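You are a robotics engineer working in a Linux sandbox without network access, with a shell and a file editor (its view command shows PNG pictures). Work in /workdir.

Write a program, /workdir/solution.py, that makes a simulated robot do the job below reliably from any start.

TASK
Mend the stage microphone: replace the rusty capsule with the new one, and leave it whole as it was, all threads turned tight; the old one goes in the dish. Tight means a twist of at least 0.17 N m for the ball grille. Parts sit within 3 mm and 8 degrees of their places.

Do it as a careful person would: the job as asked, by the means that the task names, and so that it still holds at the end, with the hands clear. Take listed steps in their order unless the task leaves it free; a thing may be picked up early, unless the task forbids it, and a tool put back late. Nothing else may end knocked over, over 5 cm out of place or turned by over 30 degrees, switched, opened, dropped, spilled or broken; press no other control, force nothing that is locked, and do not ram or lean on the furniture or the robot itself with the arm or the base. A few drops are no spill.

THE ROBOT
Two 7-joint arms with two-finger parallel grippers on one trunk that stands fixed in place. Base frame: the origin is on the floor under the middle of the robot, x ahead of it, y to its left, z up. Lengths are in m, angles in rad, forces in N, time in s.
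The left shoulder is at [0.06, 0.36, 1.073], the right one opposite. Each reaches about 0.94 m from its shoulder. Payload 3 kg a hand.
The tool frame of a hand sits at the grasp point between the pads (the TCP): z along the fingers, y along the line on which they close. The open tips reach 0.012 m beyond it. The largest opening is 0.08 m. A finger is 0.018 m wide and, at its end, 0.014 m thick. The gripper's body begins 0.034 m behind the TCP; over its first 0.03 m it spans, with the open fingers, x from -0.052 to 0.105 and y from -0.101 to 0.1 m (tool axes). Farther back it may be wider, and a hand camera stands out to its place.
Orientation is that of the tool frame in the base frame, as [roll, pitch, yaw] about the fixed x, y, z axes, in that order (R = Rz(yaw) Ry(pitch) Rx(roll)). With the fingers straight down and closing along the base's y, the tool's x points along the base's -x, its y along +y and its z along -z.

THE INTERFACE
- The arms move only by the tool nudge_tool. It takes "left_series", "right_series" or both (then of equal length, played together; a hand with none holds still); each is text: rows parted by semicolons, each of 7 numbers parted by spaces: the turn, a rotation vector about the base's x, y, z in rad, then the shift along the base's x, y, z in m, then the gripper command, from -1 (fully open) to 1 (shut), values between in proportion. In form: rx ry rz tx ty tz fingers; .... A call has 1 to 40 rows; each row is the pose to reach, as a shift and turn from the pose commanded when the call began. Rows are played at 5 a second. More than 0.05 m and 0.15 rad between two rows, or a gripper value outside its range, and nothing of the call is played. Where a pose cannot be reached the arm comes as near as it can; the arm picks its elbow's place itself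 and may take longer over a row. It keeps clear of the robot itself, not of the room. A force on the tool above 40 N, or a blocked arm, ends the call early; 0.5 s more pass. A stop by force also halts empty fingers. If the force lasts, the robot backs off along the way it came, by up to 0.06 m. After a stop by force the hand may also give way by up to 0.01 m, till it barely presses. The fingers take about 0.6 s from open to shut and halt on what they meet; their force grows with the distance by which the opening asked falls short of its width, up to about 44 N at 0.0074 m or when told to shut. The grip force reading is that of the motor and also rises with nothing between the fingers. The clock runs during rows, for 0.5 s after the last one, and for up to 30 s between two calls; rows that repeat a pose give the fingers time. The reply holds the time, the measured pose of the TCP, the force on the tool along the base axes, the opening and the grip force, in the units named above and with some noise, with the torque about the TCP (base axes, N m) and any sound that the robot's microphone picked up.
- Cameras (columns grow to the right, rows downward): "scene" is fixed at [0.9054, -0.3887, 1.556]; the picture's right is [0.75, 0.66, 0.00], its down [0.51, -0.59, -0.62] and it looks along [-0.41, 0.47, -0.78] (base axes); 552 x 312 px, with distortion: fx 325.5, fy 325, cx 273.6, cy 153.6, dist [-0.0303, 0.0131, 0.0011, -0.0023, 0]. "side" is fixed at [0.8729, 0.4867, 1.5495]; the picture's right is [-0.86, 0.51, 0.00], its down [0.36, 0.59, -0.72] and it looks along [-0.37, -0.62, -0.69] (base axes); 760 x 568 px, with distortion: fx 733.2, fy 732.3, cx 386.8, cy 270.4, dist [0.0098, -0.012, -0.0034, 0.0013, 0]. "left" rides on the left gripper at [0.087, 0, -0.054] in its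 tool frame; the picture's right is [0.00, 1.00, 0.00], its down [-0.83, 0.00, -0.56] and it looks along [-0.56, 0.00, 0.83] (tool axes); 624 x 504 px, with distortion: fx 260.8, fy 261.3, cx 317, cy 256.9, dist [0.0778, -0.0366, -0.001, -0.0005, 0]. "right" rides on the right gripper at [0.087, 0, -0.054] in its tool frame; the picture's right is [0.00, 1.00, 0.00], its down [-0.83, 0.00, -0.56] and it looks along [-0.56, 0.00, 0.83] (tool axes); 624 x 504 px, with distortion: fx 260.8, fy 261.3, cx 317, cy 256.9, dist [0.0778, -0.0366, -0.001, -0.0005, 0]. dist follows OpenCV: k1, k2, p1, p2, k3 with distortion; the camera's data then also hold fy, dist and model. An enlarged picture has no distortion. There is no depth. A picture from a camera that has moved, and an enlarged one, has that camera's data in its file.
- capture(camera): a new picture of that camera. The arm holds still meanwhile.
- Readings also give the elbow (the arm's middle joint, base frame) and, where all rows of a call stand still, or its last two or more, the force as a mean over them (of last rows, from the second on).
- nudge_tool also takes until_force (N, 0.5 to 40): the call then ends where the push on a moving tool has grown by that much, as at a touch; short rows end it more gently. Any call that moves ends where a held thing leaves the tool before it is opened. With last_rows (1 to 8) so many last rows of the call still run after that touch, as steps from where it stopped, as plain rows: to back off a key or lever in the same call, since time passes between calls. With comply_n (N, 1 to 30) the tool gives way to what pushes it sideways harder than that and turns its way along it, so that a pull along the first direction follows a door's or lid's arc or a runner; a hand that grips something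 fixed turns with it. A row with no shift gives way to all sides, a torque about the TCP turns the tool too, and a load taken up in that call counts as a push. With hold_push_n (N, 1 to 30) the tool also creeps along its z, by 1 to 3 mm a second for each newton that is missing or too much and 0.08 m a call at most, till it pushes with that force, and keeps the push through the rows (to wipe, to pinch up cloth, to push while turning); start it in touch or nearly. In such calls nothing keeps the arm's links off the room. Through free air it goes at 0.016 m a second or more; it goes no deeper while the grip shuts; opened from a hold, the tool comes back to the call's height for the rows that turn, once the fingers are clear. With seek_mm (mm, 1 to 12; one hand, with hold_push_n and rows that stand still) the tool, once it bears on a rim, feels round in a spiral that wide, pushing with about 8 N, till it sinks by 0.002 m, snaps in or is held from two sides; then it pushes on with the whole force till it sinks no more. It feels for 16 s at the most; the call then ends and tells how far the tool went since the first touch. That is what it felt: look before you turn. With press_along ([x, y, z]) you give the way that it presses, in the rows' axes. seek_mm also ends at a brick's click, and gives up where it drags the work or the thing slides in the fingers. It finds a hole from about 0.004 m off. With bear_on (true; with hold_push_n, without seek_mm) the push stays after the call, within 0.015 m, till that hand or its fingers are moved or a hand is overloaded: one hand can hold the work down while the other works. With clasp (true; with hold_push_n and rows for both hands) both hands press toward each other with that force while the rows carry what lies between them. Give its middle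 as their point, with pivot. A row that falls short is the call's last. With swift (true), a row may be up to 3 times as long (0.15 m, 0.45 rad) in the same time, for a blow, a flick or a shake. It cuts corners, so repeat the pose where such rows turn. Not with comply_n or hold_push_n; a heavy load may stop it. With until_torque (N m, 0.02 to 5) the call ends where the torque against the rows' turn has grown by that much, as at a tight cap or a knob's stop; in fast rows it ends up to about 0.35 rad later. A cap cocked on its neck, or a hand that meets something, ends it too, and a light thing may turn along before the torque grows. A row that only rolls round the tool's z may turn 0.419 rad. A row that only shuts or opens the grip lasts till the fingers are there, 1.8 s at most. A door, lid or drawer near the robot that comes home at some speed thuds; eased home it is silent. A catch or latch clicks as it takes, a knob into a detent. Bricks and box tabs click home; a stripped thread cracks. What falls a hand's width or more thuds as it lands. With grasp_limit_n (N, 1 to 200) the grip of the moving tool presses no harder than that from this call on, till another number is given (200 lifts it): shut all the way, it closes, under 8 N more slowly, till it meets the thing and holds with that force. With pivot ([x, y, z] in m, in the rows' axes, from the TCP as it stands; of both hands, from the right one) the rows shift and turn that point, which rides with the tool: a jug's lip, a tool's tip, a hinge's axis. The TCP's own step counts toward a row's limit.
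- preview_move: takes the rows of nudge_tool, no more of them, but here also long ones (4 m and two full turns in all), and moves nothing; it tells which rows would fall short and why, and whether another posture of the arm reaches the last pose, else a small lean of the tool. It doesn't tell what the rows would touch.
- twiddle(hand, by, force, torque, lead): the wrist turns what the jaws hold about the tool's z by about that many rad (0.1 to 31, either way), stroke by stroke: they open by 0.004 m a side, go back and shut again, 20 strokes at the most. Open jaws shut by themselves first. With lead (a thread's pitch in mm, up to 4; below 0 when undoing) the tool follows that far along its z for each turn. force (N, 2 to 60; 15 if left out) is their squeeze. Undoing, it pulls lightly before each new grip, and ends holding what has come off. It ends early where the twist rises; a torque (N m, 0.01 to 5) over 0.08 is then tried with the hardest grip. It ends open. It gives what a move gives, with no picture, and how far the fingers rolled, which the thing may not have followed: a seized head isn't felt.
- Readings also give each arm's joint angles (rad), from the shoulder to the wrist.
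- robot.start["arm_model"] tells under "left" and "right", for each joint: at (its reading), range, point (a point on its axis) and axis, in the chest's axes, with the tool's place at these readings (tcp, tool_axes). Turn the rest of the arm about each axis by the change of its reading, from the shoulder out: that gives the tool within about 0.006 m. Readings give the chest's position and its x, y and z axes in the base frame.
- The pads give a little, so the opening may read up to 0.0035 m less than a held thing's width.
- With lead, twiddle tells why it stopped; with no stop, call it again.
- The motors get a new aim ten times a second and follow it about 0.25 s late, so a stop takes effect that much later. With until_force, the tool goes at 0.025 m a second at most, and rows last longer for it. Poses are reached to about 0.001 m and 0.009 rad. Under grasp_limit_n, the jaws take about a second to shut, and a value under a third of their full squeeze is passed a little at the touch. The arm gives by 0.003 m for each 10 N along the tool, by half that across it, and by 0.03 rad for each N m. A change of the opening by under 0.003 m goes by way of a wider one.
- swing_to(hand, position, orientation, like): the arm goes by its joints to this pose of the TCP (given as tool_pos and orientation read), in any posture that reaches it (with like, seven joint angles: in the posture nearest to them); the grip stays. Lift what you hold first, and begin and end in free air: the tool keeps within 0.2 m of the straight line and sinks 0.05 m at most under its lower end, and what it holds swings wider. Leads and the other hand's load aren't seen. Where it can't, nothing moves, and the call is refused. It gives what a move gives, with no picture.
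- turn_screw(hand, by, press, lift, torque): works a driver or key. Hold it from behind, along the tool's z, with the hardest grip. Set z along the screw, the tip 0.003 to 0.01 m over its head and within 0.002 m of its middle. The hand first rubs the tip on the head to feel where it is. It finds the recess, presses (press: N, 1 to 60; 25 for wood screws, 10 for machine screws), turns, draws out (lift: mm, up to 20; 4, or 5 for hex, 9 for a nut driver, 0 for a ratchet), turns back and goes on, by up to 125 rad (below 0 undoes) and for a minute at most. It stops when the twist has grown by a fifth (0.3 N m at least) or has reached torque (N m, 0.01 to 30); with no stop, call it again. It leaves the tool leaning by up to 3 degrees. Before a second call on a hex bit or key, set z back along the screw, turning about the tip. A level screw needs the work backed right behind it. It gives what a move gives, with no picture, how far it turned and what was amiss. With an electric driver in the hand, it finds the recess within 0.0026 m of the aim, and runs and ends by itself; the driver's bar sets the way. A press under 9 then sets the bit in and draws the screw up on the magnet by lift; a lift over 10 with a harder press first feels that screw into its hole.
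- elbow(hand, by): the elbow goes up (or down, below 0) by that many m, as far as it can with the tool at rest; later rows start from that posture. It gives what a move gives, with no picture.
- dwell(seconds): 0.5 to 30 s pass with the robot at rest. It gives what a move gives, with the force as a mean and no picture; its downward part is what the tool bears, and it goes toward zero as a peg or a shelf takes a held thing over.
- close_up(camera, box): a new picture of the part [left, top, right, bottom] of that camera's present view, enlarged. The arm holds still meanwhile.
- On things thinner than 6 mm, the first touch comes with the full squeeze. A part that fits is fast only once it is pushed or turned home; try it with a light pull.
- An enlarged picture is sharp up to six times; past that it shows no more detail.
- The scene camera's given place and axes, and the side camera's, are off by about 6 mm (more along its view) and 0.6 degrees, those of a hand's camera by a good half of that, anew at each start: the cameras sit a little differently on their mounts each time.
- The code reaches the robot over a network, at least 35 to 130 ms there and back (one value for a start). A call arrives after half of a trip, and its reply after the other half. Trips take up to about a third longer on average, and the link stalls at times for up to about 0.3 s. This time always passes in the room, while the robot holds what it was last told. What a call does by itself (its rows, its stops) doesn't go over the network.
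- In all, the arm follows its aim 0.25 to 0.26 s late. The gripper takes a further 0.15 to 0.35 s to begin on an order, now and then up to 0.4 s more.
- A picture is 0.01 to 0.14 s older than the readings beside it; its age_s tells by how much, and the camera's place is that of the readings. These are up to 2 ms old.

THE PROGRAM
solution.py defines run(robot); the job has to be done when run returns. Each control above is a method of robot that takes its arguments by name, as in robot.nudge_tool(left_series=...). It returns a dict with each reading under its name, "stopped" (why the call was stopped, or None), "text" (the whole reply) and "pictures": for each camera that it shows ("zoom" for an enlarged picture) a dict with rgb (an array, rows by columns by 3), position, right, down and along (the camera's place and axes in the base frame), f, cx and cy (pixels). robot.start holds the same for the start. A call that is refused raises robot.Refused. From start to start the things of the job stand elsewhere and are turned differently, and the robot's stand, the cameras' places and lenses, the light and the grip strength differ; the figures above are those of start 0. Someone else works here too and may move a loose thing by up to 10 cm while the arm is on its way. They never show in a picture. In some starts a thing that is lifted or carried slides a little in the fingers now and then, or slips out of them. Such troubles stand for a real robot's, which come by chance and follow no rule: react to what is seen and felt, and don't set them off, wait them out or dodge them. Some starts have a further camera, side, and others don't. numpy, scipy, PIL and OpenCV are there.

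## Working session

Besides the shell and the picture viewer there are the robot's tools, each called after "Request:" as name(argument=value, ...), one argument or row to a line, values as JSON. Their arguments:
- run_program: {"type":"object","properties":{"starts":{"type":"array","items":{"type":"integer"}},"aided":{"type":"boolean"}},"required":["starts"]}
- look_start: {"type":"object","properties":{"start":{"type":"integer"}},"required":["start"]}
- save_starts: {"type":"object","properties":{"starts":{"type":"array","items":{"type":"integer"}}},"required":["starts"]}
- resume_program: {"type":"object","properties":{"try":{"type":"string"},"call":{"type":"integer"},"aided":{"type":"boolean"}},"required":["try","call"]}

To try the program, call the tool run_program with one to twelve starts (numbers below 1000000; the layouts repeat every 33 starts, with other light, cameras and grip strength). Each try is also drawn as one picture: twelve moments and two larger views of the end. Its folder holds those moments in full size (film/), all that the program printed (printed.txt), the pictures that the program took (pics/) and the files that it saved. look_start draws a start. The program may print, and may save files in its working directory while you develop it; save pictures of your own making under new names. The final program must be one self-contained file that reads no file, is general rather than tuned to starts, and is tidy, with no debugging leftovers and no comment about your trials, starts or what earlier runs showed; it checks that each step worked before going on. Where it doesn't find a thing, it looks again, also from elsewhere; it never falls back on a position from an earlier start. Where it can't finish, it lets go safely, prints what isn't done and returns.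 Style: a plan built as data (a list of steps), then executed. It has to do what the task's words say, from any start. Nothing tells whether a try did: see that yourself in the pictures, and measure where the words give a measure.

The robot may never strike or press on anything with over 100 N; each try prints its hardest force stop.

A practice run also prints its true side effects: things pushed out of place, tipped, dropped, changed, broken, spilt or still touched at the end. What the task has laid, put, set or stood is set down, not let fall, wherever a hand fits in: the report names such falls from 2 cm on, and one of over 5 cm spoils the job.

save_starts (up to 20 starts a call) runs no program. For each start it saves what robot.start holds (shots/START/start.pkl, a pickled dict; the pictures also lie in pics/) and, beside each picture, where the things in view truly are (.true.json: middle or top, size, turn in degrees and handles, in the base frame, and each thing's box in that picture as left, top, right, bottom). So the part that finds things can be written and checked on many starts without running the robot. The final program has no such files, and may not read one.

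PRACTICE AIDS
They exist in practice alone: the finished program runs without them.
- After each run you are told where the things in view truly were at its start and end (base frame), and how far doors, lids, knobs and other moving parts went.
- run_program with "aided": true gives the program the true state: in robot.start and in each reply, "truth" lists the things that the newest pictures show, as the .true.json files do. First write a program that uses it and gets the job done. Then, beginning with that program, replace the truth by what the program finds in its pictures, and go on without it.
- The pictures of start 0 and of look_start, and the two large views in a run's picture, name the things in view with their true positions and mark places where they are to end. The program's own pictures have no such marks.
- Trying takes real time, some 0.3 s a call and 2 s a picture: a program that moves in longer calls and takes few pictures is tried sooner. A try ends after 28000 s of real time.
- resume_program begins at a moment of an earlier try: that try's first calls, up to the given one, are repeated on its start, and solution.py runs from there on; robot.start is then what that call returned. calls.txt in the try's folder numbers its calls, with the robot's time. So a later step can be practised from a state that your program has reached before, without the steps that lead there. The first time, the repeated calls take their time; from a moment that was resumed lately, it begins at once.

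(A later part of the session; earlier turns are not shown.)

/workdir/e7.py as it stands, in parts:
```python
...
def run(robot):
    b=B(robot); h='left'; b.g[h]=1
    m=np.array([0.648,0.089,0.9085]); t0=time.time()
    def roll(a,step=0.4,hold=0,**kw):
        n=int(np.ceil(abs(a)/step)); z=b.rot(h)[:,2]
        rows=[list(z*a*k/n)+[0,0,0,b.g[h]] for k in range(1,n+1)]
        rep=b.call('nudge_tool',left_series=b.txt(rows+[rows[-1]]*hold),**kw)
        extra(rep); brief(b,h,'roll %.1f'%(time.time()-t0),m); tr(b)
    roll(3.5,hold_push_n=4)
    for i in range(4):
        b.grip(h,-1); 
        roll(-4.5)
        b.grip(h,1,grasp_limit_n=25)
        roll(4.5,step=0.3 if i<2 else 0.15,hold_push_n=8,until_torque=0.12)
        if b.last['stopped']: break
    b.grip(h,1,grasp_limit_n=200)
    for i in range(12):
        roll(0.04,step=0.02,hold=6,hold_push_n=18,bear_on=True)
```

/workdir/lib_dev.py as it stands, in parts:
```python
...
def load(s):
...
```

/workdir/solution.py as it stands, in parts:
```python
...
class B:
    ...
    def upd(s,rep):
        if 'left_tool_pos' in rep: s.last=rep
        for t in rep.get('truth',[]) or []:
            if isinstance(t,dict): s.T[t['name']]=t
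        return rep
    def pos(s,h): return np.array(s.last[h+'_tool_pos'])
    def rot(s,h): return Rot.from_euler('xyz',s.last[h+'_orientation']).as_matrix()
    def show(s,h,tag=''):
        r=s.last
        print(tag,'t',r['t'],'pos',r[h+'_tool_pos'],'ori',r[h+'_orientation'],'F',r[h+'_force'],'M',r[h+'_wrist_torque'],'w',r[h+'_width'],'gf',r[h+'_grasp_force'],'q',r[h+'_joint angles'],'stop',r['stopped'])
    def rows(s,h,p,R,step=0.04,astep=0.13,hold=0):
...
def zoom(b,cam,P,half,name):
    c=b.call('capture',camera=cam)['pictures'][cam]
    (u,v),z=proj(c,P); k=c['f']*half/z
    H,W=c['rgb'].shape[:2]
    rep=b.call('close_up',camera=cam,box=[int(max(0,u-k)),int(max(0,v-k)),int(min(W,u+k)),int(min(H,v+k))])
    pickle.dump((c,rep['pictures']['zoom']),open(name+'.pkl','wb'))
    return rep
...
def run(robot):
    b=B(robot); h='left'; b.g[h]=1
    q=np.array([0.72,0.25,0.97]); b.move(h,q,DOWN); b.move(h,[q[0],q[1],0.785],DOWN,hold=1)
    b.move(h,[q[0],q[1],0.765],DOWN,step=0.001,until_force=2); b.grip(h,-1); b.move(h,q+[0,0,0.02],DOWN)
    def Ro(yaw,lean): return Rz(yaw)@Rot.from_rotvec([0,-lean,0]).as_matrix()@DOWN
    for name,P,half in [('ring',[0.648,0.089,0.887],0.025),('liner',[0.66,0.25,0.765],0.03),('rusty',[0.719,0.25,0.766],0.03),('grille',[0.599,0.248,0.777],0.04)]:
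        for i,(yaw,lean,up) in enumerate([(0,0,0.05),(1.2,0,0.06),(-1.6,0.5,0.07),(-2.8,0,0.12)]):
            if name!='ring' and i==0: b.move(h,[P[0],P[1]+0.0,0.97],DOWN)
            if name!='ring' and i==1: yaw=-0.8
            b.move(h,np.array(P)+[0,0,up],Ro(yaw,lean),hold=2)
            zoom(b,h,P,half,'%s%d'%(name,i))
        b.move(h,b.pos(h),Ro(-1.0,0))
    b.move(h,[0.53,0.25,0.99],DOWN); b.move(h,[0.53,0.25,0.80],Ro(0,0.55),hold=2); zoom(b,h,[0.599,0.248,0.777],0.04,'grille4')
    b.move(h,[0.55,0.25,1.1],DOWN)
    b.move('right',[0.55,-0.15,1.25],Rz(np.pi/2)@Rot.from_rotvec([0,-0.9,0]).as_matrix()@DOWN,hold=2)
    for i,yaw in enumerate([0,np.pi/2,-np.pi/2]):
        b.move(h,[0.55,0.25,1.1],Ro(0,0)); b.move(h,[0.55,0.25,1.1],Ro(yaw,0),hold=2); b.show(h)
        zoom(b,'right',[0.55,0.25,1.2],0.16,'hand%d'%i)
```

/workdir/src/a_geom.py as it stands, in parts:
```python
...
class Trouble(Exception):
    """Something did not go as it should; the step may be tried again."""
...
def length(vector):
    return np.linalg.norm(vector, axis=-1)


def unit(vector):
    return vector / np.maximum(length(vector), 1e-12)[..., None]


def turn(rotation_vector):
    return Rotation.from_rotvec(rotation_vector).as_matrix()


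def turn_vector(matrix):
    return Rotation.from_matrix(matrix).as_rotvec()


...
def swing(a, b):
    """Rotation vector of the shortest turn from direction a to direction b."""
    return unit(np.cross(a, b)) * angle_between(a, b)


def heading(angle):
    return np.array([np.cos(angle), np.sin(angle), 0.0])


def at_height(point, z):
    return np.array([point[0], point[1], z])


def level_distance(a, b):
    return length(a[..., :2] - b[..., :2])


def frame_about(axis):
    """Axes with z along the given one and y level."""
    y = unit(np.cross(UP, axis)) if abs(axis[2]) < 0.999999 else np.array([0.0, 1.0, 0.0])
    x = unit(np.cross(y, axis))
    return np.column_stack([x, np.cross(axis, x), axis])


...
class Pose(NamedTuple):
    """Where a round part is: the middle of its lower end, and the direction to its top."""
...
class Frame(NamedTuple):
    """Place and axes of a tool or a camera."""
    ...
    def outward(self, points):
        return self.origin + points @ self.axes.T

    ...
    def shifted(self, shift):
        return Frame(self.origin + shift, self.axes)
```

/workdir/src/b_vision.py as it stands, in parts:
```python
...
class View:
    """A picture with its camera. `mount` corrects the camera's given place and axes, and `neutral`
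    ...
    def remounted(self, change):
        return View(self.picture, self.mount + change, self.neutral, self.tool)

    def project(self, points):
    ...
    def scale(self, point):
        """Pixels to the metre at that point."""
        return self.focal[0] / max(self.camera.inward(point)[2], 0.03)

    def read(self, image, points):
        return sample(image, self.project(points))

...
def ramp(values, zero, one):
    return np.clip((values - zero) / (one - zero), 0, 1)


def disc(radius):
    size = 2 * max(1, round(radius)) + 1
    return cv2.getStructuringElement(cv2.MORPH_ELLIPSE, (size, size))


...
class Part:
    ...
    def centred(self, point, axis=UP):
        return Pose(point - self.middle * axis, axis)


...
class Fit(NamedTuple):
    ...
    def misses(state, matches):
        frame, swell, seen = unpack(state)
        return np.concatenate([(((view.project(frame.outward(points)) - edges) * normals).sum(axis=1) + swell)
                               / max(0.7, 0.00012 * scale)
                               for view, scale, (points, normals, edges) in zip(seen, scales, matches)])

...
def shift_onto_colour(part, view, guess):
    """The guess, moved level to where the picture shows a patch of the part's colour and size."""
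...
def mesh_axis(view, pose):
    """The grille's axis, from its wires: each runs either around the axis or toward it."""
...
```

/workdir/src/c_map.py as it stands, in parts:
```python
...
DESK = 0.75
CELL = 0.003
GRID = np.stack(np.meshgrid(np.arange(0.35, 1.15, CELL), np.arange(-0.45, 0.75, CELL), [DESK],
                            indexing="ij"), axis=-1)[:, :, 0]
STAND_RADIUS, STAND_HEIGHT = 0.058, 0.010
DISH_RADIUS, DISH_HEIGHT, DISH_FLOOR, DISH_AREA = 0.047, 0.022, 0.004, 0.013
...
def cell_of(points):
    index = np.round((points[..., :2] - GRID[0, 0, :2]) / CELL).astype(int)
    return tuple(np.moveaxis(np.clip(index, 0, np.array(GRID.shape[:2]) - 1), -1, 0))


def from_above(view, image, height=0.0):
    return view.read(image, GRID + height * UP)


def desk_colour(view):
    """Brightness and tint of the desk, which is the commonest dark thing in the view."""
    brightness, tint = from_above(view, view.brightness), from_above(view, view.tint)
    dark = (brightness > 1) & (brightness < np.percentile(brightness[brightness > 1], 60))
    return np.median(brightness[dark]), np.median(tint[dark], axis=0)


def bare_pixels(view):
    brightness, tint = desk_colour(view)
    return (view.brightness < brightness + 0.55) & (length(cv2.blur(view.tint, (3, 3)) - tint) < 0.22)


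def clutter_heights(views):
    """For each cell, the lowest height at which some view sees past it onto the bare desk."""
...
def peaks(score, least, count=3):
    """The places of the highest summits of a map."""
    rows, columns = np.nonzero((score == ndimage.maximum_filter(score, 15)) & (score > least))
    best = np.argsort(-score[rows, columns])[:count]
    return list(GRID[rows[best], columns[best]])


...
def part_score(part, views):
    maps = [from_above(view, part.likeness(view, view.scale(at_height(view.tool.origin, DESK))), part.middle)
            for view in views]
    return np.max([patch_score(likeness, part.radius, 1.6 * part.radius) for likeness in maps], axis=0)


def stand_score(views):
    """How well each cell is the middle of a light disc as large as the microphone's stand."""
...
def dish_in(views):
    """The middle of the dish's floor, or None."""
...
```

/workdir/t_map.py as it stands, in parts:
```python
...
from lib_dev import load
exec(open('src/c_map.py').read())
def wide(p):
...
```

View /workdir/v/a.png

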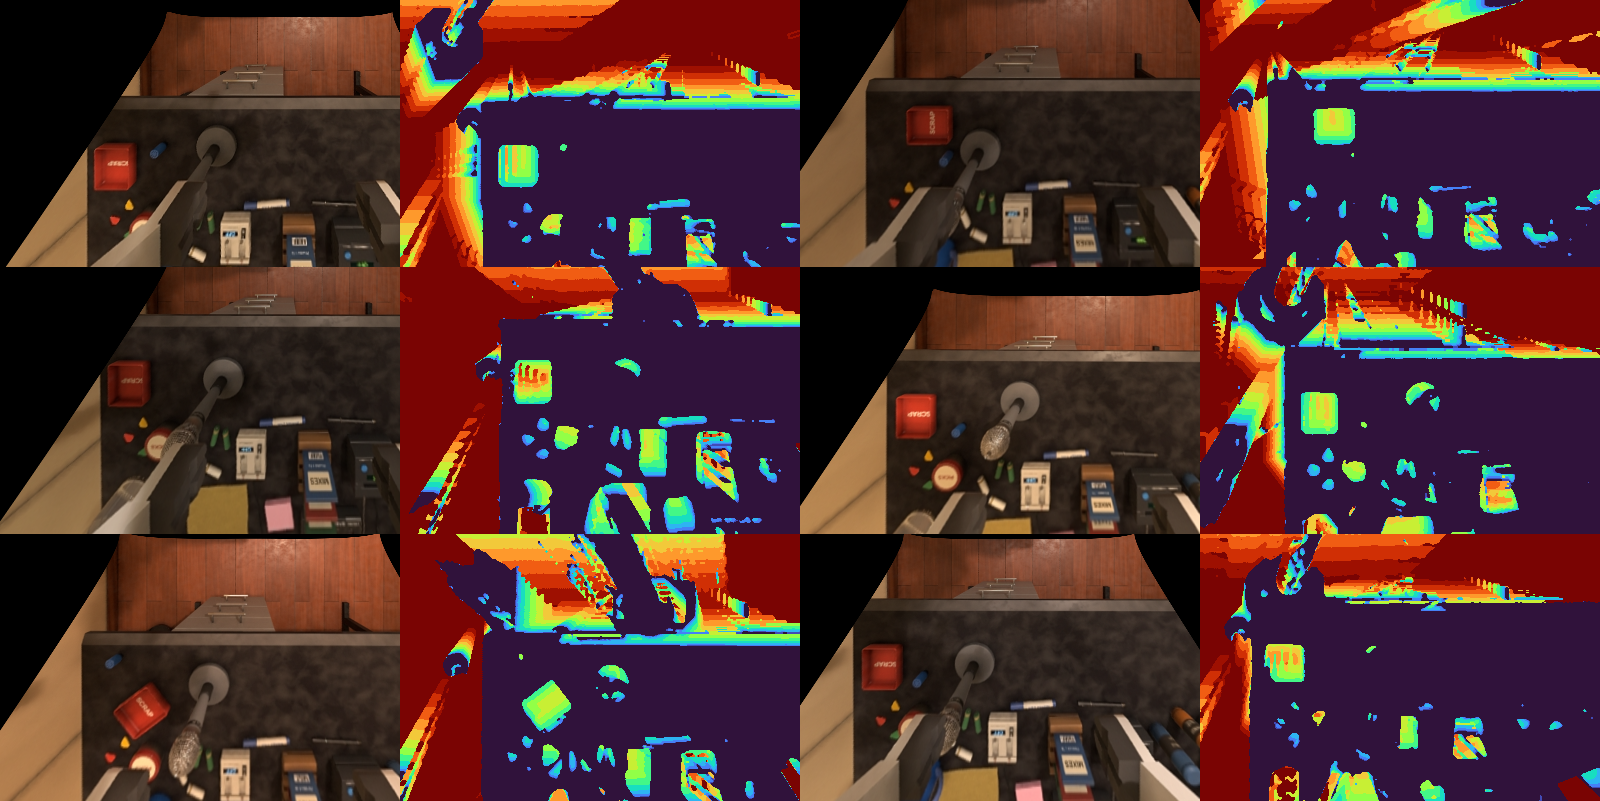

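```bash
cd /workdir; python - <<'EOF'
s=open('src/c_map.py').read()
s=s.replace('''def from_above(view, image, height=0.0):
    return view.read(image, GRID + height * UP)
''','''def from_above(view, image, height=0.0):
    """The image of a hand camera as a map of the level at that height, without the hand itself."""
    fingers_begin = int(view.centre[1] + 0.22 * view.focal[1])
    return view.read(image[:fingers_begin], GRID + height * UP)
''')
s=s.replace("brightness + 0.55","brightness + 0.5")
open('src/c_map.py','w').write(s)
EOF
cat > src/d_arm.py <<'EOF'

# ----------------------------------------------------------------------------------------- arms

WRIST_BACK, WRIST_ASIDE, WRIST_REACH = 0.207, 0.088, 0.708
TRAVEL_HEIGHT = DESK + 0.215    # for the lowest point of a hand and its load
ROLL_RANGE = 2.55               # either way from the middle of the last joint's range


def box_points(xs, ys, zs, spacing=0.012):
    sides = [np.linspace(low, high, int((high - low) / spacing) + 2) for low, high in (xs, ys, zs)]
    return np.stack(np.meshgrid(*sides), axis=-1).reshape(-1, 3)


def hand_points(opening):
    """Points that fill the fingers, the gripper, its camera and the wrist, in the tool's axes."""
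    half = opening / 2
    finger = np.vstack([box_points((-0.009, 0.009), (half, half + 0.014), (-0.012, 0.011), 0.006),
                        box_points((-0.011, 0.011), (half, half + 0.027), (-0.034, -0.015))])
    return np.vstack([finger, finger * [1, -1, 1],
                      box_points((-0.022, 0.022), (-0.101, 0.101), (-0.105, -0.034), 0.02),
                      box_points((-0.052, 0.11), (-0.015, 0.015), (-0.08, -0.042), 0.02),
                      box_points((-0.05, 0.05), (-0.05, 0.05), (-0.26, -0.105), 0.03)])


def opening_for(part):
    return 2 * part.radius + 0.016


def tool_for(in_hand, pose, axes):
    """The tool frame, as near to these axes as can be, that brings a held part to that pose."""
    axes = turn(swing(axes @ in_hand.axis, pose.axis)) @ axes
    return Frame(pose.foot - axes @ in_hand.foot, axes)


class Arm:
    """One arm with its gripper and its camera."""

    def __init__(self, robot, side):
        self.robot, self.side, self.readings = robot, side, robot.start
        model = robot.start["arm_model"][side]
        self.shoulder = np.add(robot.start["chest position"], model["point"][0])
        self.roll_sense = np.sign(np.dot(model["axis"][6], np.array(model["tool_axes"])[2]))
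        self.roll_middle = np.mean(model["range"][6])
        self.aim, self.fingers = self.tool, -1.0
        self.mount, self.neutral, self.calibrated = np.zeros(6), None, False
        self.load = self.in_hand = None

    def reading(self, name):
        return np.array(self.readings[f"{self.side}_{name}"])

    @property
    def tool(self):
        return Frame(self.reading("tool_pos"), Rotation.from_euler("xyz", self.reading("orientation")).as_matrix())

    @property
    def load_pose(self):
        return Pose(self.tool.outward(self.in_hand.foot), self.tool.axes @ self.in_hand.axis)

    @property
    def rolled(self):
        """How far the last joint has turned the tool about its z from the middle of its range."""
        return self.roll_sense * (self.reading("joint angles")[6] - self.roll_middle)

    # Seeing

    def look(self):
        picture = self.robot.capture(camera=self.side)["pictures"][self.side]
        if self.neutral is None:
            self.neutral = desk_colour(View(picture, self.mount, np.zeros(2), self.tool))[1]
        return View(picture, self.mount, self.neutral, self.tool)

    def close_up(self, point, radius):
        """An enlarged picture of what lies within that radius of the point."""
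        first = self.robot.start
        first_tool = Frame(np.array(first[f"{self.side}_tool_pos"]),
                           Rotation.from_euler("xyz", first[f"{self.side}_orientation"]).as_matrix())
        wide = View(first["pictures"][self.side], self.mount, self.neutral, first_tool)
        point = first_tool.outward(self.tool.inward(point))
        middle, half = wide.project(point), max(radius * wide.scale(point), 30)
        size = wide.picture["rgb"].shape[1::-1]
        if not np.all((middle > 5) & (middle < np.subtract(size, 5))):
            raise Trouble("the place to look at is outside the picture")
        box = np.clip([middle - half, middle + half], 0, size).round().astype(int).ravel().tolist()
        picture = self.robot.close_up(camera=self.side, box=box)["pictures"]["zoom"]
        return View(picture, self.mount, self.neutral, self.tool)

    # Reach

    def bearing(self, point):
        return np.arctan2(*(point - self.shoulder)[1::-1])

    def lean_and_yaw(self, frame):
        """The frame as a turn about the vertical, within the last joint's range, and then a lean."""
        lean = swing(-UP, frame.axes[:, 2])
        yaw = turn_vector(turn(-lean) @ frame.axes @ FINGERS_DOWN)[2]
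        middle = self.middle_yaw(frame.origin)
        return lean, middle + (yaw - middle + np.pi) % (2 * np.pi) - np.pi

    def middle_yaw(self, point):
        return self.bearing(point) - self.roll_sense * self.roll_middle

    def overreach(self, frame):
        """By how much the wrist would be too far from the shoulder."""
        along = frame.axes[:, 2]
        flange = frame.origin - WRIST_BACK * along - self.shoulder
        return length(flange - WRIST_ASIDE * unit(flange - (flange @ along) * along)) - WRIST_REACH

    def drawn_in(self, frame):
        return frame.shifted(-1.1 * max(self.overreach(frame), 0) * heading(self.bearing(frame.origin)))

    def between(self, start, goal, stride, turn_stride=0.14):
        (lean0, yaw0), (lean1, yaw1) = self.lean_and_yaw(start), self.lean_and_yaw(goal)
        count = max(length(goal.origin - start.origin) / stride,
                    (length(lean1 - lean0) + abs(yaw1 - yaw0)) / turn_stride)
        return [Frame(start.origin + share * (goal.origin - start.origin),
                      turn(lean0 + share * (lean1 - lean0)) @ turn((yaw0 + share * (yaw1 - yaw0)) * UP) @ FINGERS_DOWN)
                for share in np.linspace(0, 1, int(count) + 2)[1:]]

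    def overhead(self, frame):
        lowest = min((hand_points(0.08) @ frame.axes[2]).min(), -0.03)
        return self.drawn_in(frame.shifted(max(TRAVEL_HEIGHT - lowest - frame.origin[2], 0) * UP))

    def can_reach(self, goal):
        stops = [self.aim, self.overhead(self.aim), self.overhead(goal), goal]
        frames = [frame for leg in zip(stops, stops[1:]) for frame in self.between(*leg, 0.15, 0.4)]
        return "every row is in reach" in self.robot.preview_move(**self.series(self.rows(frames)))["text"]

    # Moving

    def rows(self, frames):
        return [[*turn_vector(frame.axes @ self.aim.axes.T), *(frame.origin - self.aim.origin)] for frame in frames]

    def series(self, rows):
        text = "; ".join(" ".join(f"{value:.5f}" for value in [*row, self.fingers]) for row in rows)
        return {f"{self.side}_series": text}

    def play(self, rows, **options):
        """Plays the rows; tells whether the force or torque given in the options ended them."""
        self.readings = self.robot.nudge_tool(**self.series(rows), **options)
        stopped = self.readings["stopped"]
        self.aim = Frame(self.aim.origin + rows[-1][3:], turn(rows[-1][:3]) @ self.aim.axes)
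        if stopped or "hold_push_n" in options or "out of reach" in self.readings["text"]:
            self.aim = self.tool
        if self.load and self.reading("width") < 1.2 * self.load.radius:
            lost, self.load = self.load, None
            raise Trouble(f"the {lost.name} has slipped out of the fingers")
        if stopped and not {"until_force", "until_torque"} & options.keys():
            raise Trouble(f"the {self.side} arm was stopped: {stopped}")
        return bool(stopped)

    def follow(self, frames, **options):
        frames = frames + frames[-1:]
        for first in range(0, len(frames), 20):
            if self.play(self.rows(frames[first:first + 20]), **options):
                return True
        return False

    def move(self, goal, stride=0.04, **options):
        return self.follow(self.between(self.aim, goal, stride), **options)

    def travel(self, goal):
        """Up, across over everything on the desk, and down."""
        stops = [self.aim, self.overhead(self.aim), self.overhead(goal), goal]
        self.follow([frame for leg in zip(stops, stops[1:]) for frame in self.between(*leg, 0.04)])
        if length(self.tool.origin - goal.origin) > 0.01:
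            raise Trouble(f"the {self.side} arm did not get to its goal")

    def settle(self, goal, tolerance=0.0005):
        """Moves there, and corrects what the arm then misses."""
        self.move(goal, 0.015)
        for _ in range(4):
            if length((self.tool.origin - goal.origin) * [1, 1, 0.5]) < tolerance:
                break
            self.aim = self.tool
            self.move(goal)

    def roll(self, angle, stride=0.4, **options):
        angles = np.linspace(0, angle, int(abs(angle) / stride) + 2)[1:]
        return self.play([[*(step * self.aim.axes[:, 2]), 0, 0, 0] for step in [*angles, angle]], **options)

    def open(self, width):
        self.load, self.fingers = None, 1 - width / 0.04
        self.play([[0] * 6])

    def shut(self, part, force):
        self.fingers = 1.0
        self.play([[0] * 6], grasp_limit_n=force)
        if abs(self.reading("width") - 2 * part.radius + 0.001) > 0.004:
            self.open(opening_for(part))
            raise Trouble(f"the fingers did not close on the {part.name}")

EOF
cat > src/e_job.py <<'EOF'

# -------------------------------------------------------------------------------------- the job

LEANS = np.radians([0, 10, -10, 20, -20, 30, -30, 40, -40, 50, -50])
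SPINS = [turn(angle * UP) for angle in np.linspace(0, 2 * np.pi, 24, endpoint=False)]
GOOD_FIT = {GRILLE: 0.4, SOCKET: 0.5}
TIGHT = 0.17
FULL_SQUEEZE = 200


class Option(NamedTuple):
    cost: float
    frame: Frame = None
    pose: Pose = None


def cheapest(options):
    return min(options, key=lambda option: option[0], default=Option(np.inf))


def grasp_of(part, lean):
    """The part's pose in the tool's axes when the fingers lean by that much against its axis."""
    axis = np.array([-np.sin(lean), 0, -np.cos(lean)])
    return Pose(-part.grip * axis, axis)


def measure(arm, part, guess, margin=0.016, **priors):
    """The part's pose from one enlarged picture, or None where it isn't near the guess."""
    view = arm.close_up(guess.at(part.middle), 1.3 * part.radius + margin)
    if part in (GRILLE, SOCKET):
        priors["tilt"] = 1e-3
    fit = fit_outline(part, [view], shift_onto_colour(part, view, guess), **priors)
    if fit.quality < GOOD_FIT.get(part, 0.65):
        return None
    return GRILLE.centred(fit.pose.at(GRILLE.middle), mesh_axis(view, fit.pose)) if part is GRILLE else fit.pose


class Room:
    """What a hand has to keep clear of while it handles one part."""

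    def __init__(self, job, part):
        self.points = hand_points(opening_for(part))
        self.solid, self.clutter = np.full(GRID.shape[:2], 0.001), job.clutter.copy()
        self.clutter[level_distance(GRID, job.dish) < 1.7 * DISH_RADIUS] = DISH_HEIGHT
        self.clutter[level_distance(GRID, job.dish) < DISH_RADIUS] = DISH_FLOOR
        columns = [(job.stand, STAND_RADIUS, STAND_HEIGHT), (job.stand, 0.02, SOCKET.seat)]
        for other in (NEW, RUSTY, LINER, GRILLE):
            middle = job.pose(other).at(other.middle)
            if other is part:
                self.clutter[level_distance(GRID, middle) < part.radius + 0.01] = 0
            else:
                columns.append((middle, other.radius, middle[2] - DESK + other.height - other.middle))
        for middle, radius, height in columns:
            self.solid = np.maximum(self.solid, height * (level_distance(GRID, middle) < radius + 0.002))
        self.margins = [(3, self.clutter), (1, cv2.dilate(self.clutter, disc(4))),
                        (10, cv2.dilate(self.solid, disc(3))), (3, cv2.dilate(self.solid, disc(8)))]

    def crowding(self, frame):
        points = frame.outward(self.points)
        cells, heights = cell_of(points), points[:, 2] - DESK
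        if np.any(self.solid[cells] > heights):
            return np.inf
        return sum(weight * np.sqrt(np.mean(tops[cells] > heights)) for weight, tops in self.margins)

    def cost(self, arm, frame):
        lean, yaw = arm.lean_and_yaw(frame)
        overreach = arm.overreach(frame)
        if overreach > 0 or length(lean) > 1.0 or abs(yaw - arm.middle_yaw(frame.origin)) > ROLL_RANGE:
            return np.inf
        return (self.crowding(frame) + length(lean) + 0.3 * ramp(overreach, -0.015, 0)
                + 0.08 * abs(yaw - arm.bearing(frame.origin)))

    def options(self, arm, in_hand, pose):
        """The tool frames, all round the part's axis, that hold it in that pose."""
        for spin in SPINS:
            frame = tool_for(in_hand, pose, frame_about(pose.axis) @ spin @ frame_about(in_hand.axis).T)
            frame = frame.shifted(max(DESK + 0.017 - frame.origin[2], 0) * UP)
            yield Option(self.cost(arm, frame), frame, pose)

    def best(self, arm, in_hand, poses):
        """The best way to hold the part in one of these poses; the earlier ones are preferred."""
        return cheapest(option._replace(cost=option.cost + 0.15 * rank)
                        for rank, pose in enumerate(poses) for option in self.options(arm, in_hand, pose))

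    def viewpoint(self, arm, point, axes, distance):
        """A free tool frame with these axes that has the point before the fingers."""
        frame = arm.drawn_in(Frame(point - distance * axes[:, 2], axes))
        for _ in range(20):
            if np.isfinite(self.crowding(frame.shifted(-0.01 * UP))):
                break
            frame = arm.drawn_in(frame.shifted(0.01 * UP))
        return frame


class Job:
    """What is known of the desk, and the steps. Each step may be called again after a Trouble."""

    def __init__(self, robot):
        self.arms = [Arm(robot, side) for side in ("left", "right")]
        self.stand = self.dish = self.clutter = None
        self.views = {}
        self.stack = [SOCKET, RUSTY, LINER, GRILLE]
        self.loose = {}

    @property
    def main(self):
        return min(self.arms, key=lambda arm: level_distance(arm.shoulder, self.stand))

    def seat(self, part):
        return Pose(self.stand + part.seat * UP)

    def pose(self, part):
        return self.seat(part) if part in self.stack else self.loose.get(part, Pose(self.stand))

    def holder(self, part):
        return next((arm for arm in self.arms if arm.load is part), None)

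    # Finding things

    def park(self, arm, lookout=0):
        inward = -np.sign(arm.shoulder[1])
        place, yaw = [((0.40, 0.03, 0.13), 0.35), ((0.55, 0.12, 0.16), 0.2), ((0.45, 0.15, 0.22), -0.1)][lookout % 3]
        axes = turn(inward * yaw * UP) @ turn([0, -0.25, 0]) @ FINGERS_DOWN
        goal = Frame(arm.shoulder + np.multiply(place, [1, inward, 1]), axes)
        if length(arm.tool.origin - goal.origin) > 0.01:
            arm.travel(goal)

    def make_way(self, arm):
        for other in self.arms:
            if other is not arm:
                self.park(other)

    def survey(self):
        """Finds the microphone, the dish and the loose parts, from up to three lookouts."""
        missing = {"microphone", "dish"} | {part.name for part in (NEW, RUSTY, LINER, GRILLE)
                                            if part not in self.stack and not self.holder(part)}
        for lookout in range(3):
            for arm in self.arms:
                self.park(arm, lookout)
            self.views = {arm: arm.look() for arm in self.arms}
            views = list(self.views.values())
            stands, dish = peaks(stand_score(views), 0.63), dish_in(views)
            if stands:
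                if self.stand is None or level_distance(stands[0], self.stand) > 0.012:
                    self.stand = stands[0]
                missing.discard("microphone")
            if dish is not None:
                self.dish = dish
                missing.discard("dish")
            for part in (NEW, RUSTY, LINER, GRILLE):
                if part.name in missing and self.stand is not None and self.search(part):
                    missing.discard(part.name)
            if not missing:
                self.clutter = clutter_heights(views)
                return
        raise Trouble("not found: " + ", ".join(sorted(missing)))

    def search(self, part):
        """Looks closely at the patches of the part's colour, the nearest to its last place first."""
        nearness = -level_distance(GRID, self.pose(part).foot)
        candidates = []
        for arm, view in self.views.items():
            score = part_score(part, [view])
            rank = np.where(score > 0.3, score + nearness, -9)
            candidates += [(-rank[cell_of(place)], arm, place) for place in peaks(rank, -1)]
        for _, arm, place in sorted(candidates, key=lambda candidate: candidate[0])[:4]:
            pose = measure(arm, part, Pose(place), margin=0.025, lift=0.003)
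            if pose and abs(pose.foot[2] - DESK) < 0.015:
                self.loose[part] = pose
                return True
        return False

    def note(self, part, pose):
        if part in self.stack:
            self.stand = at_height(pose.at(part.middle), DESK)
        else:
            self.loose[part] = pose

    def inspect(self, arm, part, axes=None):
        """Brings the hand before the part and measures it."""
        self.make_way(arm)
        guess = self.pose(part)
        axes = turn(arm.bearing(guess.foot) * UP) @ FINGERS_DOWN if axes is None else axes
        room = Room(self, arm.load or part)
        arm.travel(room.viewpoint(arm, guess.at(part.middle), axes, 0.085 if arm.load else 0.065))
        pose = measure(arm, part, guess)
        if pose is None:
            raise Trouble(f"the {part.name} is not where it was")
        self.note(part, pose)
        return pose

    def calibrate(self, part, arm=None):
        """Finds how the hand's camera sits on its mount, from views all round one part."""
        arm = arm or self.main
        pose, room, views = self.inspect(arm, part), Room(self, part), []
        middle = pose.at(part.middle)
        for yaw, distance in ((2.2, 0.07), (0.7, 0.14), (-0.9, 0.06), (-2.4, 0.12)):
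            axes = turn((arm.middle_yaw(middle) - arm.roll_sense * yaw) * UP) @ FINGERS_DOWN
            arm.travel(room.viewpoint(arm, middle, axes, distance))
            views.append(arm.close_up(middle, 1.3 * part.radius + 0.016))
        poses = [fit_outline(part, [view], shift_onto_colour(part, view, pose), tilt=0.03).pose for view in views]
        guess = Pose(np.mean([single.foot for single in poses], axis=0), pose.axis)
        offset = np.mean([(guess.foot - single.foot) @ view.camera.axes for single, view in zip(poses, views)], axis=0)
        rough = np.append(offset, np.zeros(3))
        fit = fit_outline(part, [view.remounted(rough) for view in views], guess, tilt=0.03, calibrate=True)
        if fit.quality < GOOD_FIT.get(part, 0.65) or max(length(single.foot - guess.foot) for single in poses) > 0.012:
            raise Trouble(f"the views of the {part.name} do not agree")
        arm.mount, arm.calibrated = arm.mount + rough + fit.remount, True
        self.note(part, fit.pose)

    def measure_load(self, arm):
        pose = measure(arm, arm.load, arm.load_pose, margin=0.012, lift=0.005)
        if pose is None:
            raise Trouble(f"the {arm.load.name} can't be made out between the fingers")
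        arm.in_hand = Pose(arm.tool.inward(pose.foot), pose.axis @ arm.tool.axes)

    def free_spots(self, arm, part, toward):
        """Bare places on the desk, the nearest to that point first."""
        view = self.views[arm]
        bare = ndimage.median_filter(from_above(view, bare_pixels(view)), 3) > 0.5
        taken = [(self.stand, STAND_RADIUS + 0.02), (self.dish, 1.7 * DISH_RADIUS)]
        taken += [(pose.foot, other.radius) for other, pose in self.loose.items() if other is not part]
        for middle, radius in taken:
            bare &= level_distance(GRID, middle) > radius
        space = CELL * ndimage.distance_transform_edt(bare)
        usable = (space > 0.04) & (level_distance(GRID, self.stand) < 0.35) & (level_distance(GRID, arm.shoulder) < 0.84)
        score = 6 * np.minimum(space, 0.075) - level_distance(GRID, toward)
        return [Pose(spot) for spot in peaks(np.where(usable, score, -9), -8, 4)]

    # Handling

    def pick(self, part, goals):
        """Takes the part with the hand and grasp that best suit both its place and one of the goals."""
        room, pose = Room(self, part), self.pose(part)
        plans = []
        for arm in self.arms:
            for lean in LEANS:
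                in_hand = grasp_of(part, lean)
                here = room.best(arm, in_hand, [pose])
                if np.isfinite(here.cost):
                    there = min(room.best(arm, in_hand, goals).cost, 20)
                    plans.append((here.cost + there + 1.2 * (not arm.calibrated), arm, in_hand, here.frame))
        if not plans:
            raise Trouble(f"no hand can get at the {part.name}")
        _, arm, in_hand, frame = cheapest(plans)
        arm.open(opening_for(part))
        if not arm.calibrated:
            self.calibrate(part, arm)
        seen = self.inspect(arm, part, frame.axes)
        if level_distance(seen.foot, pose.foot) > 0.012:
            raise Trouble(f"the {part.name} is not where it was")
        frame = tool_for(in_hand, part.centred(seen.at(part.middle)) if seen.tilt < 0.1 else seen, frame.axes)
        if arm.move(frame, 0.005, until_force=4):
            raise Trouble(f"the hand met something on its way to the {part.name}")
        arm.settle(frame, 0.0007)
        arm.shut(part, part.squeeze)
        self.lift(arm, part, seen)
        return arm

    def lift(self, arm, part, pose):
        arm.load, arm.in_hand = part, Pose(arm.tool.inward(pose.foot), pose.axis @ arm.tool.axes)
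        rise = part.entry + 0.008 if part in self.stack else 0.02
        if part in self.stack:
            self.stack.remove(part)
            self.loose[part] = Pose(self.stand)
        arm.move(arm.aim.shifted(rise * UP), 0.006)

    def fetch(self, part, goals):
        """Gets the part into a hand that can bring it to a goal, by way of the desk where need be."""
        for _ in range(3):
            arm = self.holder(part) or self.pick(part, goals)
            option = Room(self, part).best(arm, arm.in_hand, goals)
            if np.isfinite(option.cost):
                return arm, option
            between_arms = np.mean([each.shoulder for each in self.arms], axis=0)
            self.set_down(arm, Room(self, part).best(arm, arm.in_hand, self.free_spots(arm, part, between_arms)))
        raise Trouble(f"no hand can bring the {part.name} to its place")

    def set_down(self, arm, option):
        """Lowers the load until it stands, and lets go."""
        part = arm.load
        if not np.isfinite(option.cost):
            raise Trouble(f"there is no free place for the {part.name}")
        arm.travel(option.frame.shifted(0.035 * UP))
        self.measure_load(arm)
        goal = tool_for(arm.in_hand, option.pose, option.frame.axes)
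        if arm.move(goal.shifted(0.006 * UP), 0.005, until_force=4):
            raise Trouble(f"something is in the way of the {part.name}")
        if not arm.move(goal.shifted(-0.006 * UP), 0.001, until_force=3):
            raise Trouble(f"the {part.name} found nothing to stand on")
        self.loose[part] = arm.load_pose
        self.let_go(arm)

    def let_go(self, arm):
        arm.open(opening_for(arm.load))
        arm.move(arm.drawn_in(arm.aim.shifted(0.045 * UP)), 0.015)

    def set_aside(self, part):
        beside = self.stand + 0.15 * unit(at_height(self.main.shoulder, DESK) - self.stand)
        self.set_down(*self.fetch(part, self.free_spots(self.main, part, beside)))

    def in_dish(self, part):
        return part in self.loose and not self.holder(part) and level_distance(self.loose[part].foot, self.dish) < 0.04

    def discard(self, part):
        if not self.in_dish(part):
            nearer = [self.dish - 0.02 * heading(arm.bearing(self.dish)) for arm in self.arms]
            arm, option = self.fetch(part, [Pose(place) for place in [self.dish, *nearer]])
            self.make_way(arm)
            arm.travel(Room(self, part).viewpoint(arm, self.dish, option.frame.axes, 0.22))
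            dish = dish_in([arm.look()])
            if dish is None or level_distance(dish, self.dish) > 0.018:
                raise Trouble("the dish is not where it was")
            self.dish = dish
            nearer = [self.dish - shift * heading(arm.bearing(self.dish)) for shift in (0, 0.015, 0.025)]
            self.set_down(*self.fetch(part, [Pose(place) for place in nearer]))

    def mount(self, part):
        """Puts the part on the microphone and sees that it sits there."""
        arm = self.main
        if part not in self.stack:
            arm, option = self.fetch(part, [self.seat(part)])
            self.inspect(arm, self.stack[-1], option.frame.axes)
            self.measure_load(arm)
            goal = tool_for(arm.in_hand, self.seat(part), option.frame.axes)
            arm.settle(goal.shifted((part.entry + 0.004) * UP))
            arm.move(goal.shifted(-0.004 * UP), 0.0015, until_force=5)
            if arm.load_pose.foot[2] - self.seat(part).foot[2] > part.play:
                arm.move(goal.shifted((part.entry + 0.008) * UP), 0.006)
                raise Trouble(f"the {part.name} did not go on")
            self.stack.append(part)
            del self.loose[part]
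            self.let_go(arm)
        self.check_seat(arm, part, part.play)

    def check_seat(self, arm, part, play):
        pose = self.inspect(arm, part, arm.aim.axes)
        if abs(pose.foot[2] - self.seat(part).foot[2]) > play or pose.tilt > 0.12:
            raise Trouble(f"the {part.name} does not sit in its place")

    # The thread

    def grip_grille(self, arm, rolled, force):
        """Turns the open hand to that part of its range and shuts it round the grille."""
        arm.open(opening_for(GRILLE))
        arm.roll(rolled - arm.rolled)
        goal = tool_for(grasp_of(GRILLE, 0), self.seat(GRILLE), arm.aim.axes).shifted(0.002 * UP)
        if length(goal.origin - arm.aim.origin) > 0.02 and arm.move(goal, 0.005, until_force=4):
            raise Trouble("the hand met something on its way to the ball grille")
        arm.settle(goal, 0.0007)
        arm.shut(GRILLE, force)

    def unscrew(self):
        """Turns the grille until a light pull lifts it. The loose stand is pressed down meanwhile."""
        if GRILLE not in self.stack:
            return
        arm = self.main
        self.inspect(arm, GRILLE)
        for stroke in range(12):
            self.grip_grille(arm, ROLL_RANGE, GRILLE.squeeze if stroke else FULL_SQUEEZE)
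            if stroke == 0:
                arm.move(arm.aim.shifted(-0.0045 * UP), 0.001)
                arm.roll(-0.7, 0.07)
                arm.move(arm.tool, 0.002)
            arm.roll(-ROLL_RANGE - arm.rolled)
            start = arm.tool
            if not arm.move(arm.aim.shifted(0.007 * UP), 0.0006, until_force=4):
                self.lift(arm, GRILLE, GRILLE.centred(arm.tool.origin))
                return
            arm.move(start)
        raise Trouble("the ball grille does not come off")

    def screw_tight(self):
        """Runs the grille down its thread, then turns on in small steps till the twist is high."""
        arm = self.main
        self.inspect(arm, GRILLE)
        for _ in range(10):
            self.grip_grille(arm, -ROLL_RANGE, GRILLE.squeeze)
            if arm.roll(2 * ROLL_RANGE, 0.25, hold_push_n=5, until_torque=0.12):
                break
        else:
            raise Trouble("the ball grille does not take its thread")
        self.grip_grille(arm, min(arm.rolled, ROLL_RANGE - 1), FULL_SQUEEZE)
        arm.move(arm.aim.shifted(-0.0045 * UP), 0.001)
        twists = []
        while len(twists) < 16 and max(twists, default=0) < 2 * TIGHT and np.sum(np.array(twists) > 1.25 * TIGHT) < 5:
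            arm.roll(0.06, 0.03)
            twists.append(arm.reading("wrist_torque")[2])
        arm.move(arm.tool, 0.002)
        arm.open(opening_for(GRILLE))
        self.check_seat(arm, GRILLE, 0.0018)
        if max(twists) < 1.25 * TIGHT:
            raise Trouble("the ball grille is not tight")
        print(f"The ball grille was tightened with {max(twists):.2f} N m.")

    def review(self):
        self.survey()
        self.discard(RUSTY)


class Step(NamedTuple):
    what: str
    action: Callable
    arguments: tuple = ()


PLAN = [
    Step("find the microphone, the new capsule and the dish", Job.survey),
    Step("calibrate the hand camera on the grille", Job.calibrate, (GRILLE,)),
    Step("unscrew the grille", Job.unscrew),
    Step("set the grille aside", Job.set_aside, (GRILLE,)),
    Step("refine the calibration on the liner", Job.calibrate, (LINER,)),
    Step("set the liner aside", Job.set_aside, (LINER,)),
    Step("put the rusty capsule in the dish", Job.discard, (RUSTY,)),
    Step("plug the new capsule in", Job.mount, (NEW,)),
    Step("put the liner back", Job.mount, (LINER,)),
    Step("put the grille back", Job.mount, (GRILLE,)),
    Step("screw the grille tight", Job.screw_tight),
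    Step("draw back and check the dish", Job.review),
]
ATTEMPTS = 3


def perform(job, step):
    """Does one step; after a trouble it looks over the desk and tries again."""
    for attempt in range(ATTEMPTS):
        try:
            if attempt:
                job.survey()
            step.action(job, *step.arguments)
            return True
        except Trouble as trouble:
            print(f"While trying to {step.what}: {trouble}.")
    return False


def run(robot):
    job = Job(robot)
    for index, step in enumerate(PLAN):
        if not perform(job, step):
            print("Not done: " + "; ".join(left.what for left in PLAN[index:]) + ".")
            return
    print("The microphone is mended, and the rusty capsule is in the dish.")
EOF
cat > src/z_dev.py <<'EOF'


# ======================= DEV HARNESS
import pickle as _pk, time as _tm, sys as _sys, traceback as _tb
np.set_printoptions(precision=2, suppress=True, linewidth=220)
_T = {}; _n = [0]; _calls = [0]; _LOG = []; _seen = {}
def _log(*a): _LOG.append(' '.join(str(x) for x in a))
def _who():
    return '<'.join(f.name for f in _tb.extract_stack()[::-1] if f.name not in ('_who', '_play', 'follow', 'perform', 'run', '<module>', '_perform', '_measure', 'main', '_call'))[:44]
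class _R:
    def __init__(s, r): s.r = r; s.start = r.start; s.Refused = r.Refused; s.upd(r.start)
    def upd(s, rep):
        for t in rep.get('truth') or []:
            if isinstance(t, dict) and 'centre' in t:
                _T[t['name']] = t
    def __getattr__(s, name):
        def _call(**kw):
            rep = getattr(s.r, name)(**kw); s.upd(rep); _calls[0] += 1
            ex = [l for l in rep['text'].split('\n') if not l.startswith(('t:', 'left', 'right', 'chest', 'truth'))]
            if name not in ('capture', 'close_up') and ex: _log('      >>', name, ' | '.join(ex)[:260])
            return rep
        return _call
def _truth(n):
    t = _T.get(n); return f"{np.array(t['centre'])*1e3} z{t['foot_top_z'][0]} tilt{t['tilt']} yaw{t['yaw']}" if t else ''
_play0 = Arm.play
def _play(self, rows, **o):
    want = self.aim.origin + rows[-1][3:]
    try: return _play0(self, rows, **o)
    finally:
        r = self.reading
        _log(f"  #{_calls[0]} t{self.readings['t']} {self.side[0]} {_who()} n{len(rows)} p{r('tool_pos')*1e3} err{(r('tool_pos')-want)*1e3} F{r('force')} Mz{r('wrist_torque')[2]} w{r('width')} q{r('joint angles')}", o or '', _truth(self.load.name) if self.load else '', 'MIC', _truth('stage microphone handle'))
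Arm.play = _play
def _keep(fn):
    def f(self, *a):
        v = fn(self, *a); _n[0] += 1
        p = dict(v.picture); p['rgb'] = cv2.imencode('.png', p['rgb'])[1]
        _pk.dump((p, v.mount, v.neutral, tuple(v.tool), a), open('v%03d.pkl' % _n[0], 'wb')); _log(f'  #{_calls[0]} view {_n[0]} {self.side} {fn.__name__}')
        return v
    return f
Arm.look = _keep(Arm.look); Arm.close_up = _keep(Arm.close_up)
_fit0 = fit_outline
def fit_outline(part, views, guess, **k):
    f = _fit0(part, views, guess, **k); _log('    fit', part.name, 'guess', guess.foot * 1e3, guess.axis, '->', f.pose.foot * 1e3, f.pose.axis, 'q%.2f' % f.quality, (views[0].mount + f.remount) * 1e3 if len(f.remount) else ''); return f
_measure0 = measure
def _measure(arm, part, guess, **k):
    p = _measure0(arm, part, guess, **k)
    _log('  MEASURE', _who(), part.name, None if p is None else f'{p.at(part.height/2)*1e3} z{p.foot[2]*1e3:.1f} tilt{np.degrees(p.tilt):.1f}', 'TRUE', _truth(part.name if part is not SOCKET else 'stage microphone handle')); return p
measure = _measure
_perform0 = perform
def _perform(job, step):
    _log('STEP', step.what, 'call', _calls[0], 'cpu%.0f' % _tm.process_time())
    _pk.dump(dict(stand=job.stand, dish=job.dish, stack=[p.name for p in job.stack], loose={p.name: tuple(q) for p, q in job.loose.items()},
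                  arms=[(a.mount, a.neutral, a.calibrated, a.load and a.load.name, a.in_hand and tuple(a.in_hand), a.fingers) for a in job.arms]), open('state%03d.pkl' % _calls[0], 'wb'))
    return _perform0(job, step)
perform = _perform
_print0 = print
def print(*a): _log('PRINT', *a); _print0(f'#{_calls[0]}', *a)
_run0 = run
def run(robot):
    try: _run0(_R(robot))
    except Exception: print(_tb.format_exc()[-900:])
    finally: open('log.txt', 'w').write('\n'.join(_LOG) + '\n')
EOF
cat > build.sh <<'EOF'
#!/bin/bash
cd /workdir
if [ "$1" = dev ]; then cat src/[a-e]_*.py src/z_dev.py > solution.py; else cat src/[a-e]_*.py > solution.py; fi
python -c "import solution" && wc -l solution.py
EOF
chmod +x build.sh; ./build.sh dev
```

```text
1157 solution.py
```

Request:
run_program(
  starts=[0,1],
  aided=true,
)

```text
start 0: the program ran to its end; ended at 199 s after 124 calls; force stops 0; side effects: sm rusty is still touched; picture: runs/013_start0/film.png
truly, at the start (base frame, m): stage microphone handle middle [0.649, 0.092, 0.82], turned -50.0 degrees; new capsule middle [0.778, 0.054, 0.766], turned -133.0 degrees; ball grille middle [0.649, 0.092, 0.907], turned -50.0 degrees; scrap top [0.702, -0.112, 0.754], turned -97.0 degrees; marker middle [0.808, 0.298, 0.757], turned -86.0 degrees; drive middle [0.868, 0.39, 0.808], turned -90.0 degrees; charger switch middle [0.857, 0.236, 0.78], turned to -12.0 degrees (shut -12.0, open 12.0); drive middle [0.91, 0.39, 0.808], turned -90.0 degrees
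truly, at the end (base frame, m): stage microphone handle middle [0.649, 0.092, 0.82], turned -50.0 degrees; new capsule middle [0.778, 0.054, 0.766], turned -133.0 degrees; foam liner middle [0.61, 0.341, 0.764], turned -37.0 degrees; ball grille middle [0.61, 0.24, 0.777], turned -133.0 degrees; rusty capsule middle [0.508, 0.21, 1.286], turned -14.0 degrees; scrap top [0.702, -0.112, 0.754], turned -97.0 degrees
truly, parts that move: charger switch turns from -12 (shut) to 12 (open) degrees: -12 at the start, -12 to -12 on the way, -12 at the end; second spring contact slides from 0 (shut) to 4 (open) mm: -0 at the start, -0 to -0 on the way, -0 at the end; first spring contact slides from 0 (shut) to 4 (open) mm: -0 at the start, -0 to -0 on the way, -0 at the end; top drawer unit drawer slides from 0 (shut) to 405 (open) mm: 0 at the start, 0 to 0 on the way, 0 at the end; copy button slides from 0 (shut) to 2 (open) mm: -0 at the start, -0 to -0 on the way, -0 at the end
#96 While trying to put the rusty capsule in the dish: the rusty capsule can't be made out between the fingers.
#110 While trying to put the rusty capsule in the dish: not found: ball grille.
#124 While trying to put the rusty capsule in the dish: not found: ball grille.
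#124 Not done: put the rusty capsule in the dish; plug the new capsule in; put the liner back; put the grille back; screw the grille tight; draw back and check the dish.

start 1: the program ran to its end; ended at 213 s after 131 calls; force stops 0; side effects: sm rusty is still touched; picture: runs/013_start1/film.png
truly, at the start (base frame, m): stage microphone handle middle [0.785, 0.199, 0.82], turned -117.0 degrees; new capsule middle [0.786, 0.039, 0.766], turned -22.0 degrees; ball grille middle [0.785, 0.199, 0.907], turned -117.0 degrees; scrap top [0.84, -0.095, 0.754], turned -90.0 degrees
truly, at the end (base frame, m): stage microphone handle middle [0.786, 0.199, 0.82], turned -115.0 degrees; new capsule middle [0.786, 0.039, 0.766], turned -22.0 degrees; foam liner middle [0.751, 0.449, 0.764], turned -105.0 degrees; ball grille middle [0.749, 0.351, 0.777], turned 89.0 degrees; rusty capsule middle [0.508, 0.21, 1.288], turned -92.0 degrees; scrap top [0.84, -0.095, 0.754], turned -90.0 degrees
truly, parts that move: charger switch turns from -12 (shut) to 12 (open) degrees: -12 at the start, -12 to -12 on the way, -12 at the end; second spring contact slides from 0 (shut) to 4 (open) mm: -0 at the start, -0 to -0 on the way, -0 at the end; first spring contact slides from 0 (shut) to 4 (open) mm: -0 at the start, -0 to -0 on the way, -0 at the end; top drawer unit drawer slides from 0 (shut) to 405 (open) mm: 0 at the start, 0 to 0 on the way, 0 at the end; dock switch turns from -12 (shut) to 12 (open) degrees: -12 at the start, -12 to -12 on the way, -12 at the end
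#104 While trying to put the rusty capsule in the dish: the rusty capsule can't be made out between the fingers.
#117 While trying to put the rusty capsule in the dish: not found: ball grille.
#131 While trying to put the rusty capsule in the dish: not found: ball grille.
#131 Not done: put the rusty capsule in the dish; plug the new capsule in; put the liner back; put the grille back; screw the grille tight; draw back and check the dish.
```

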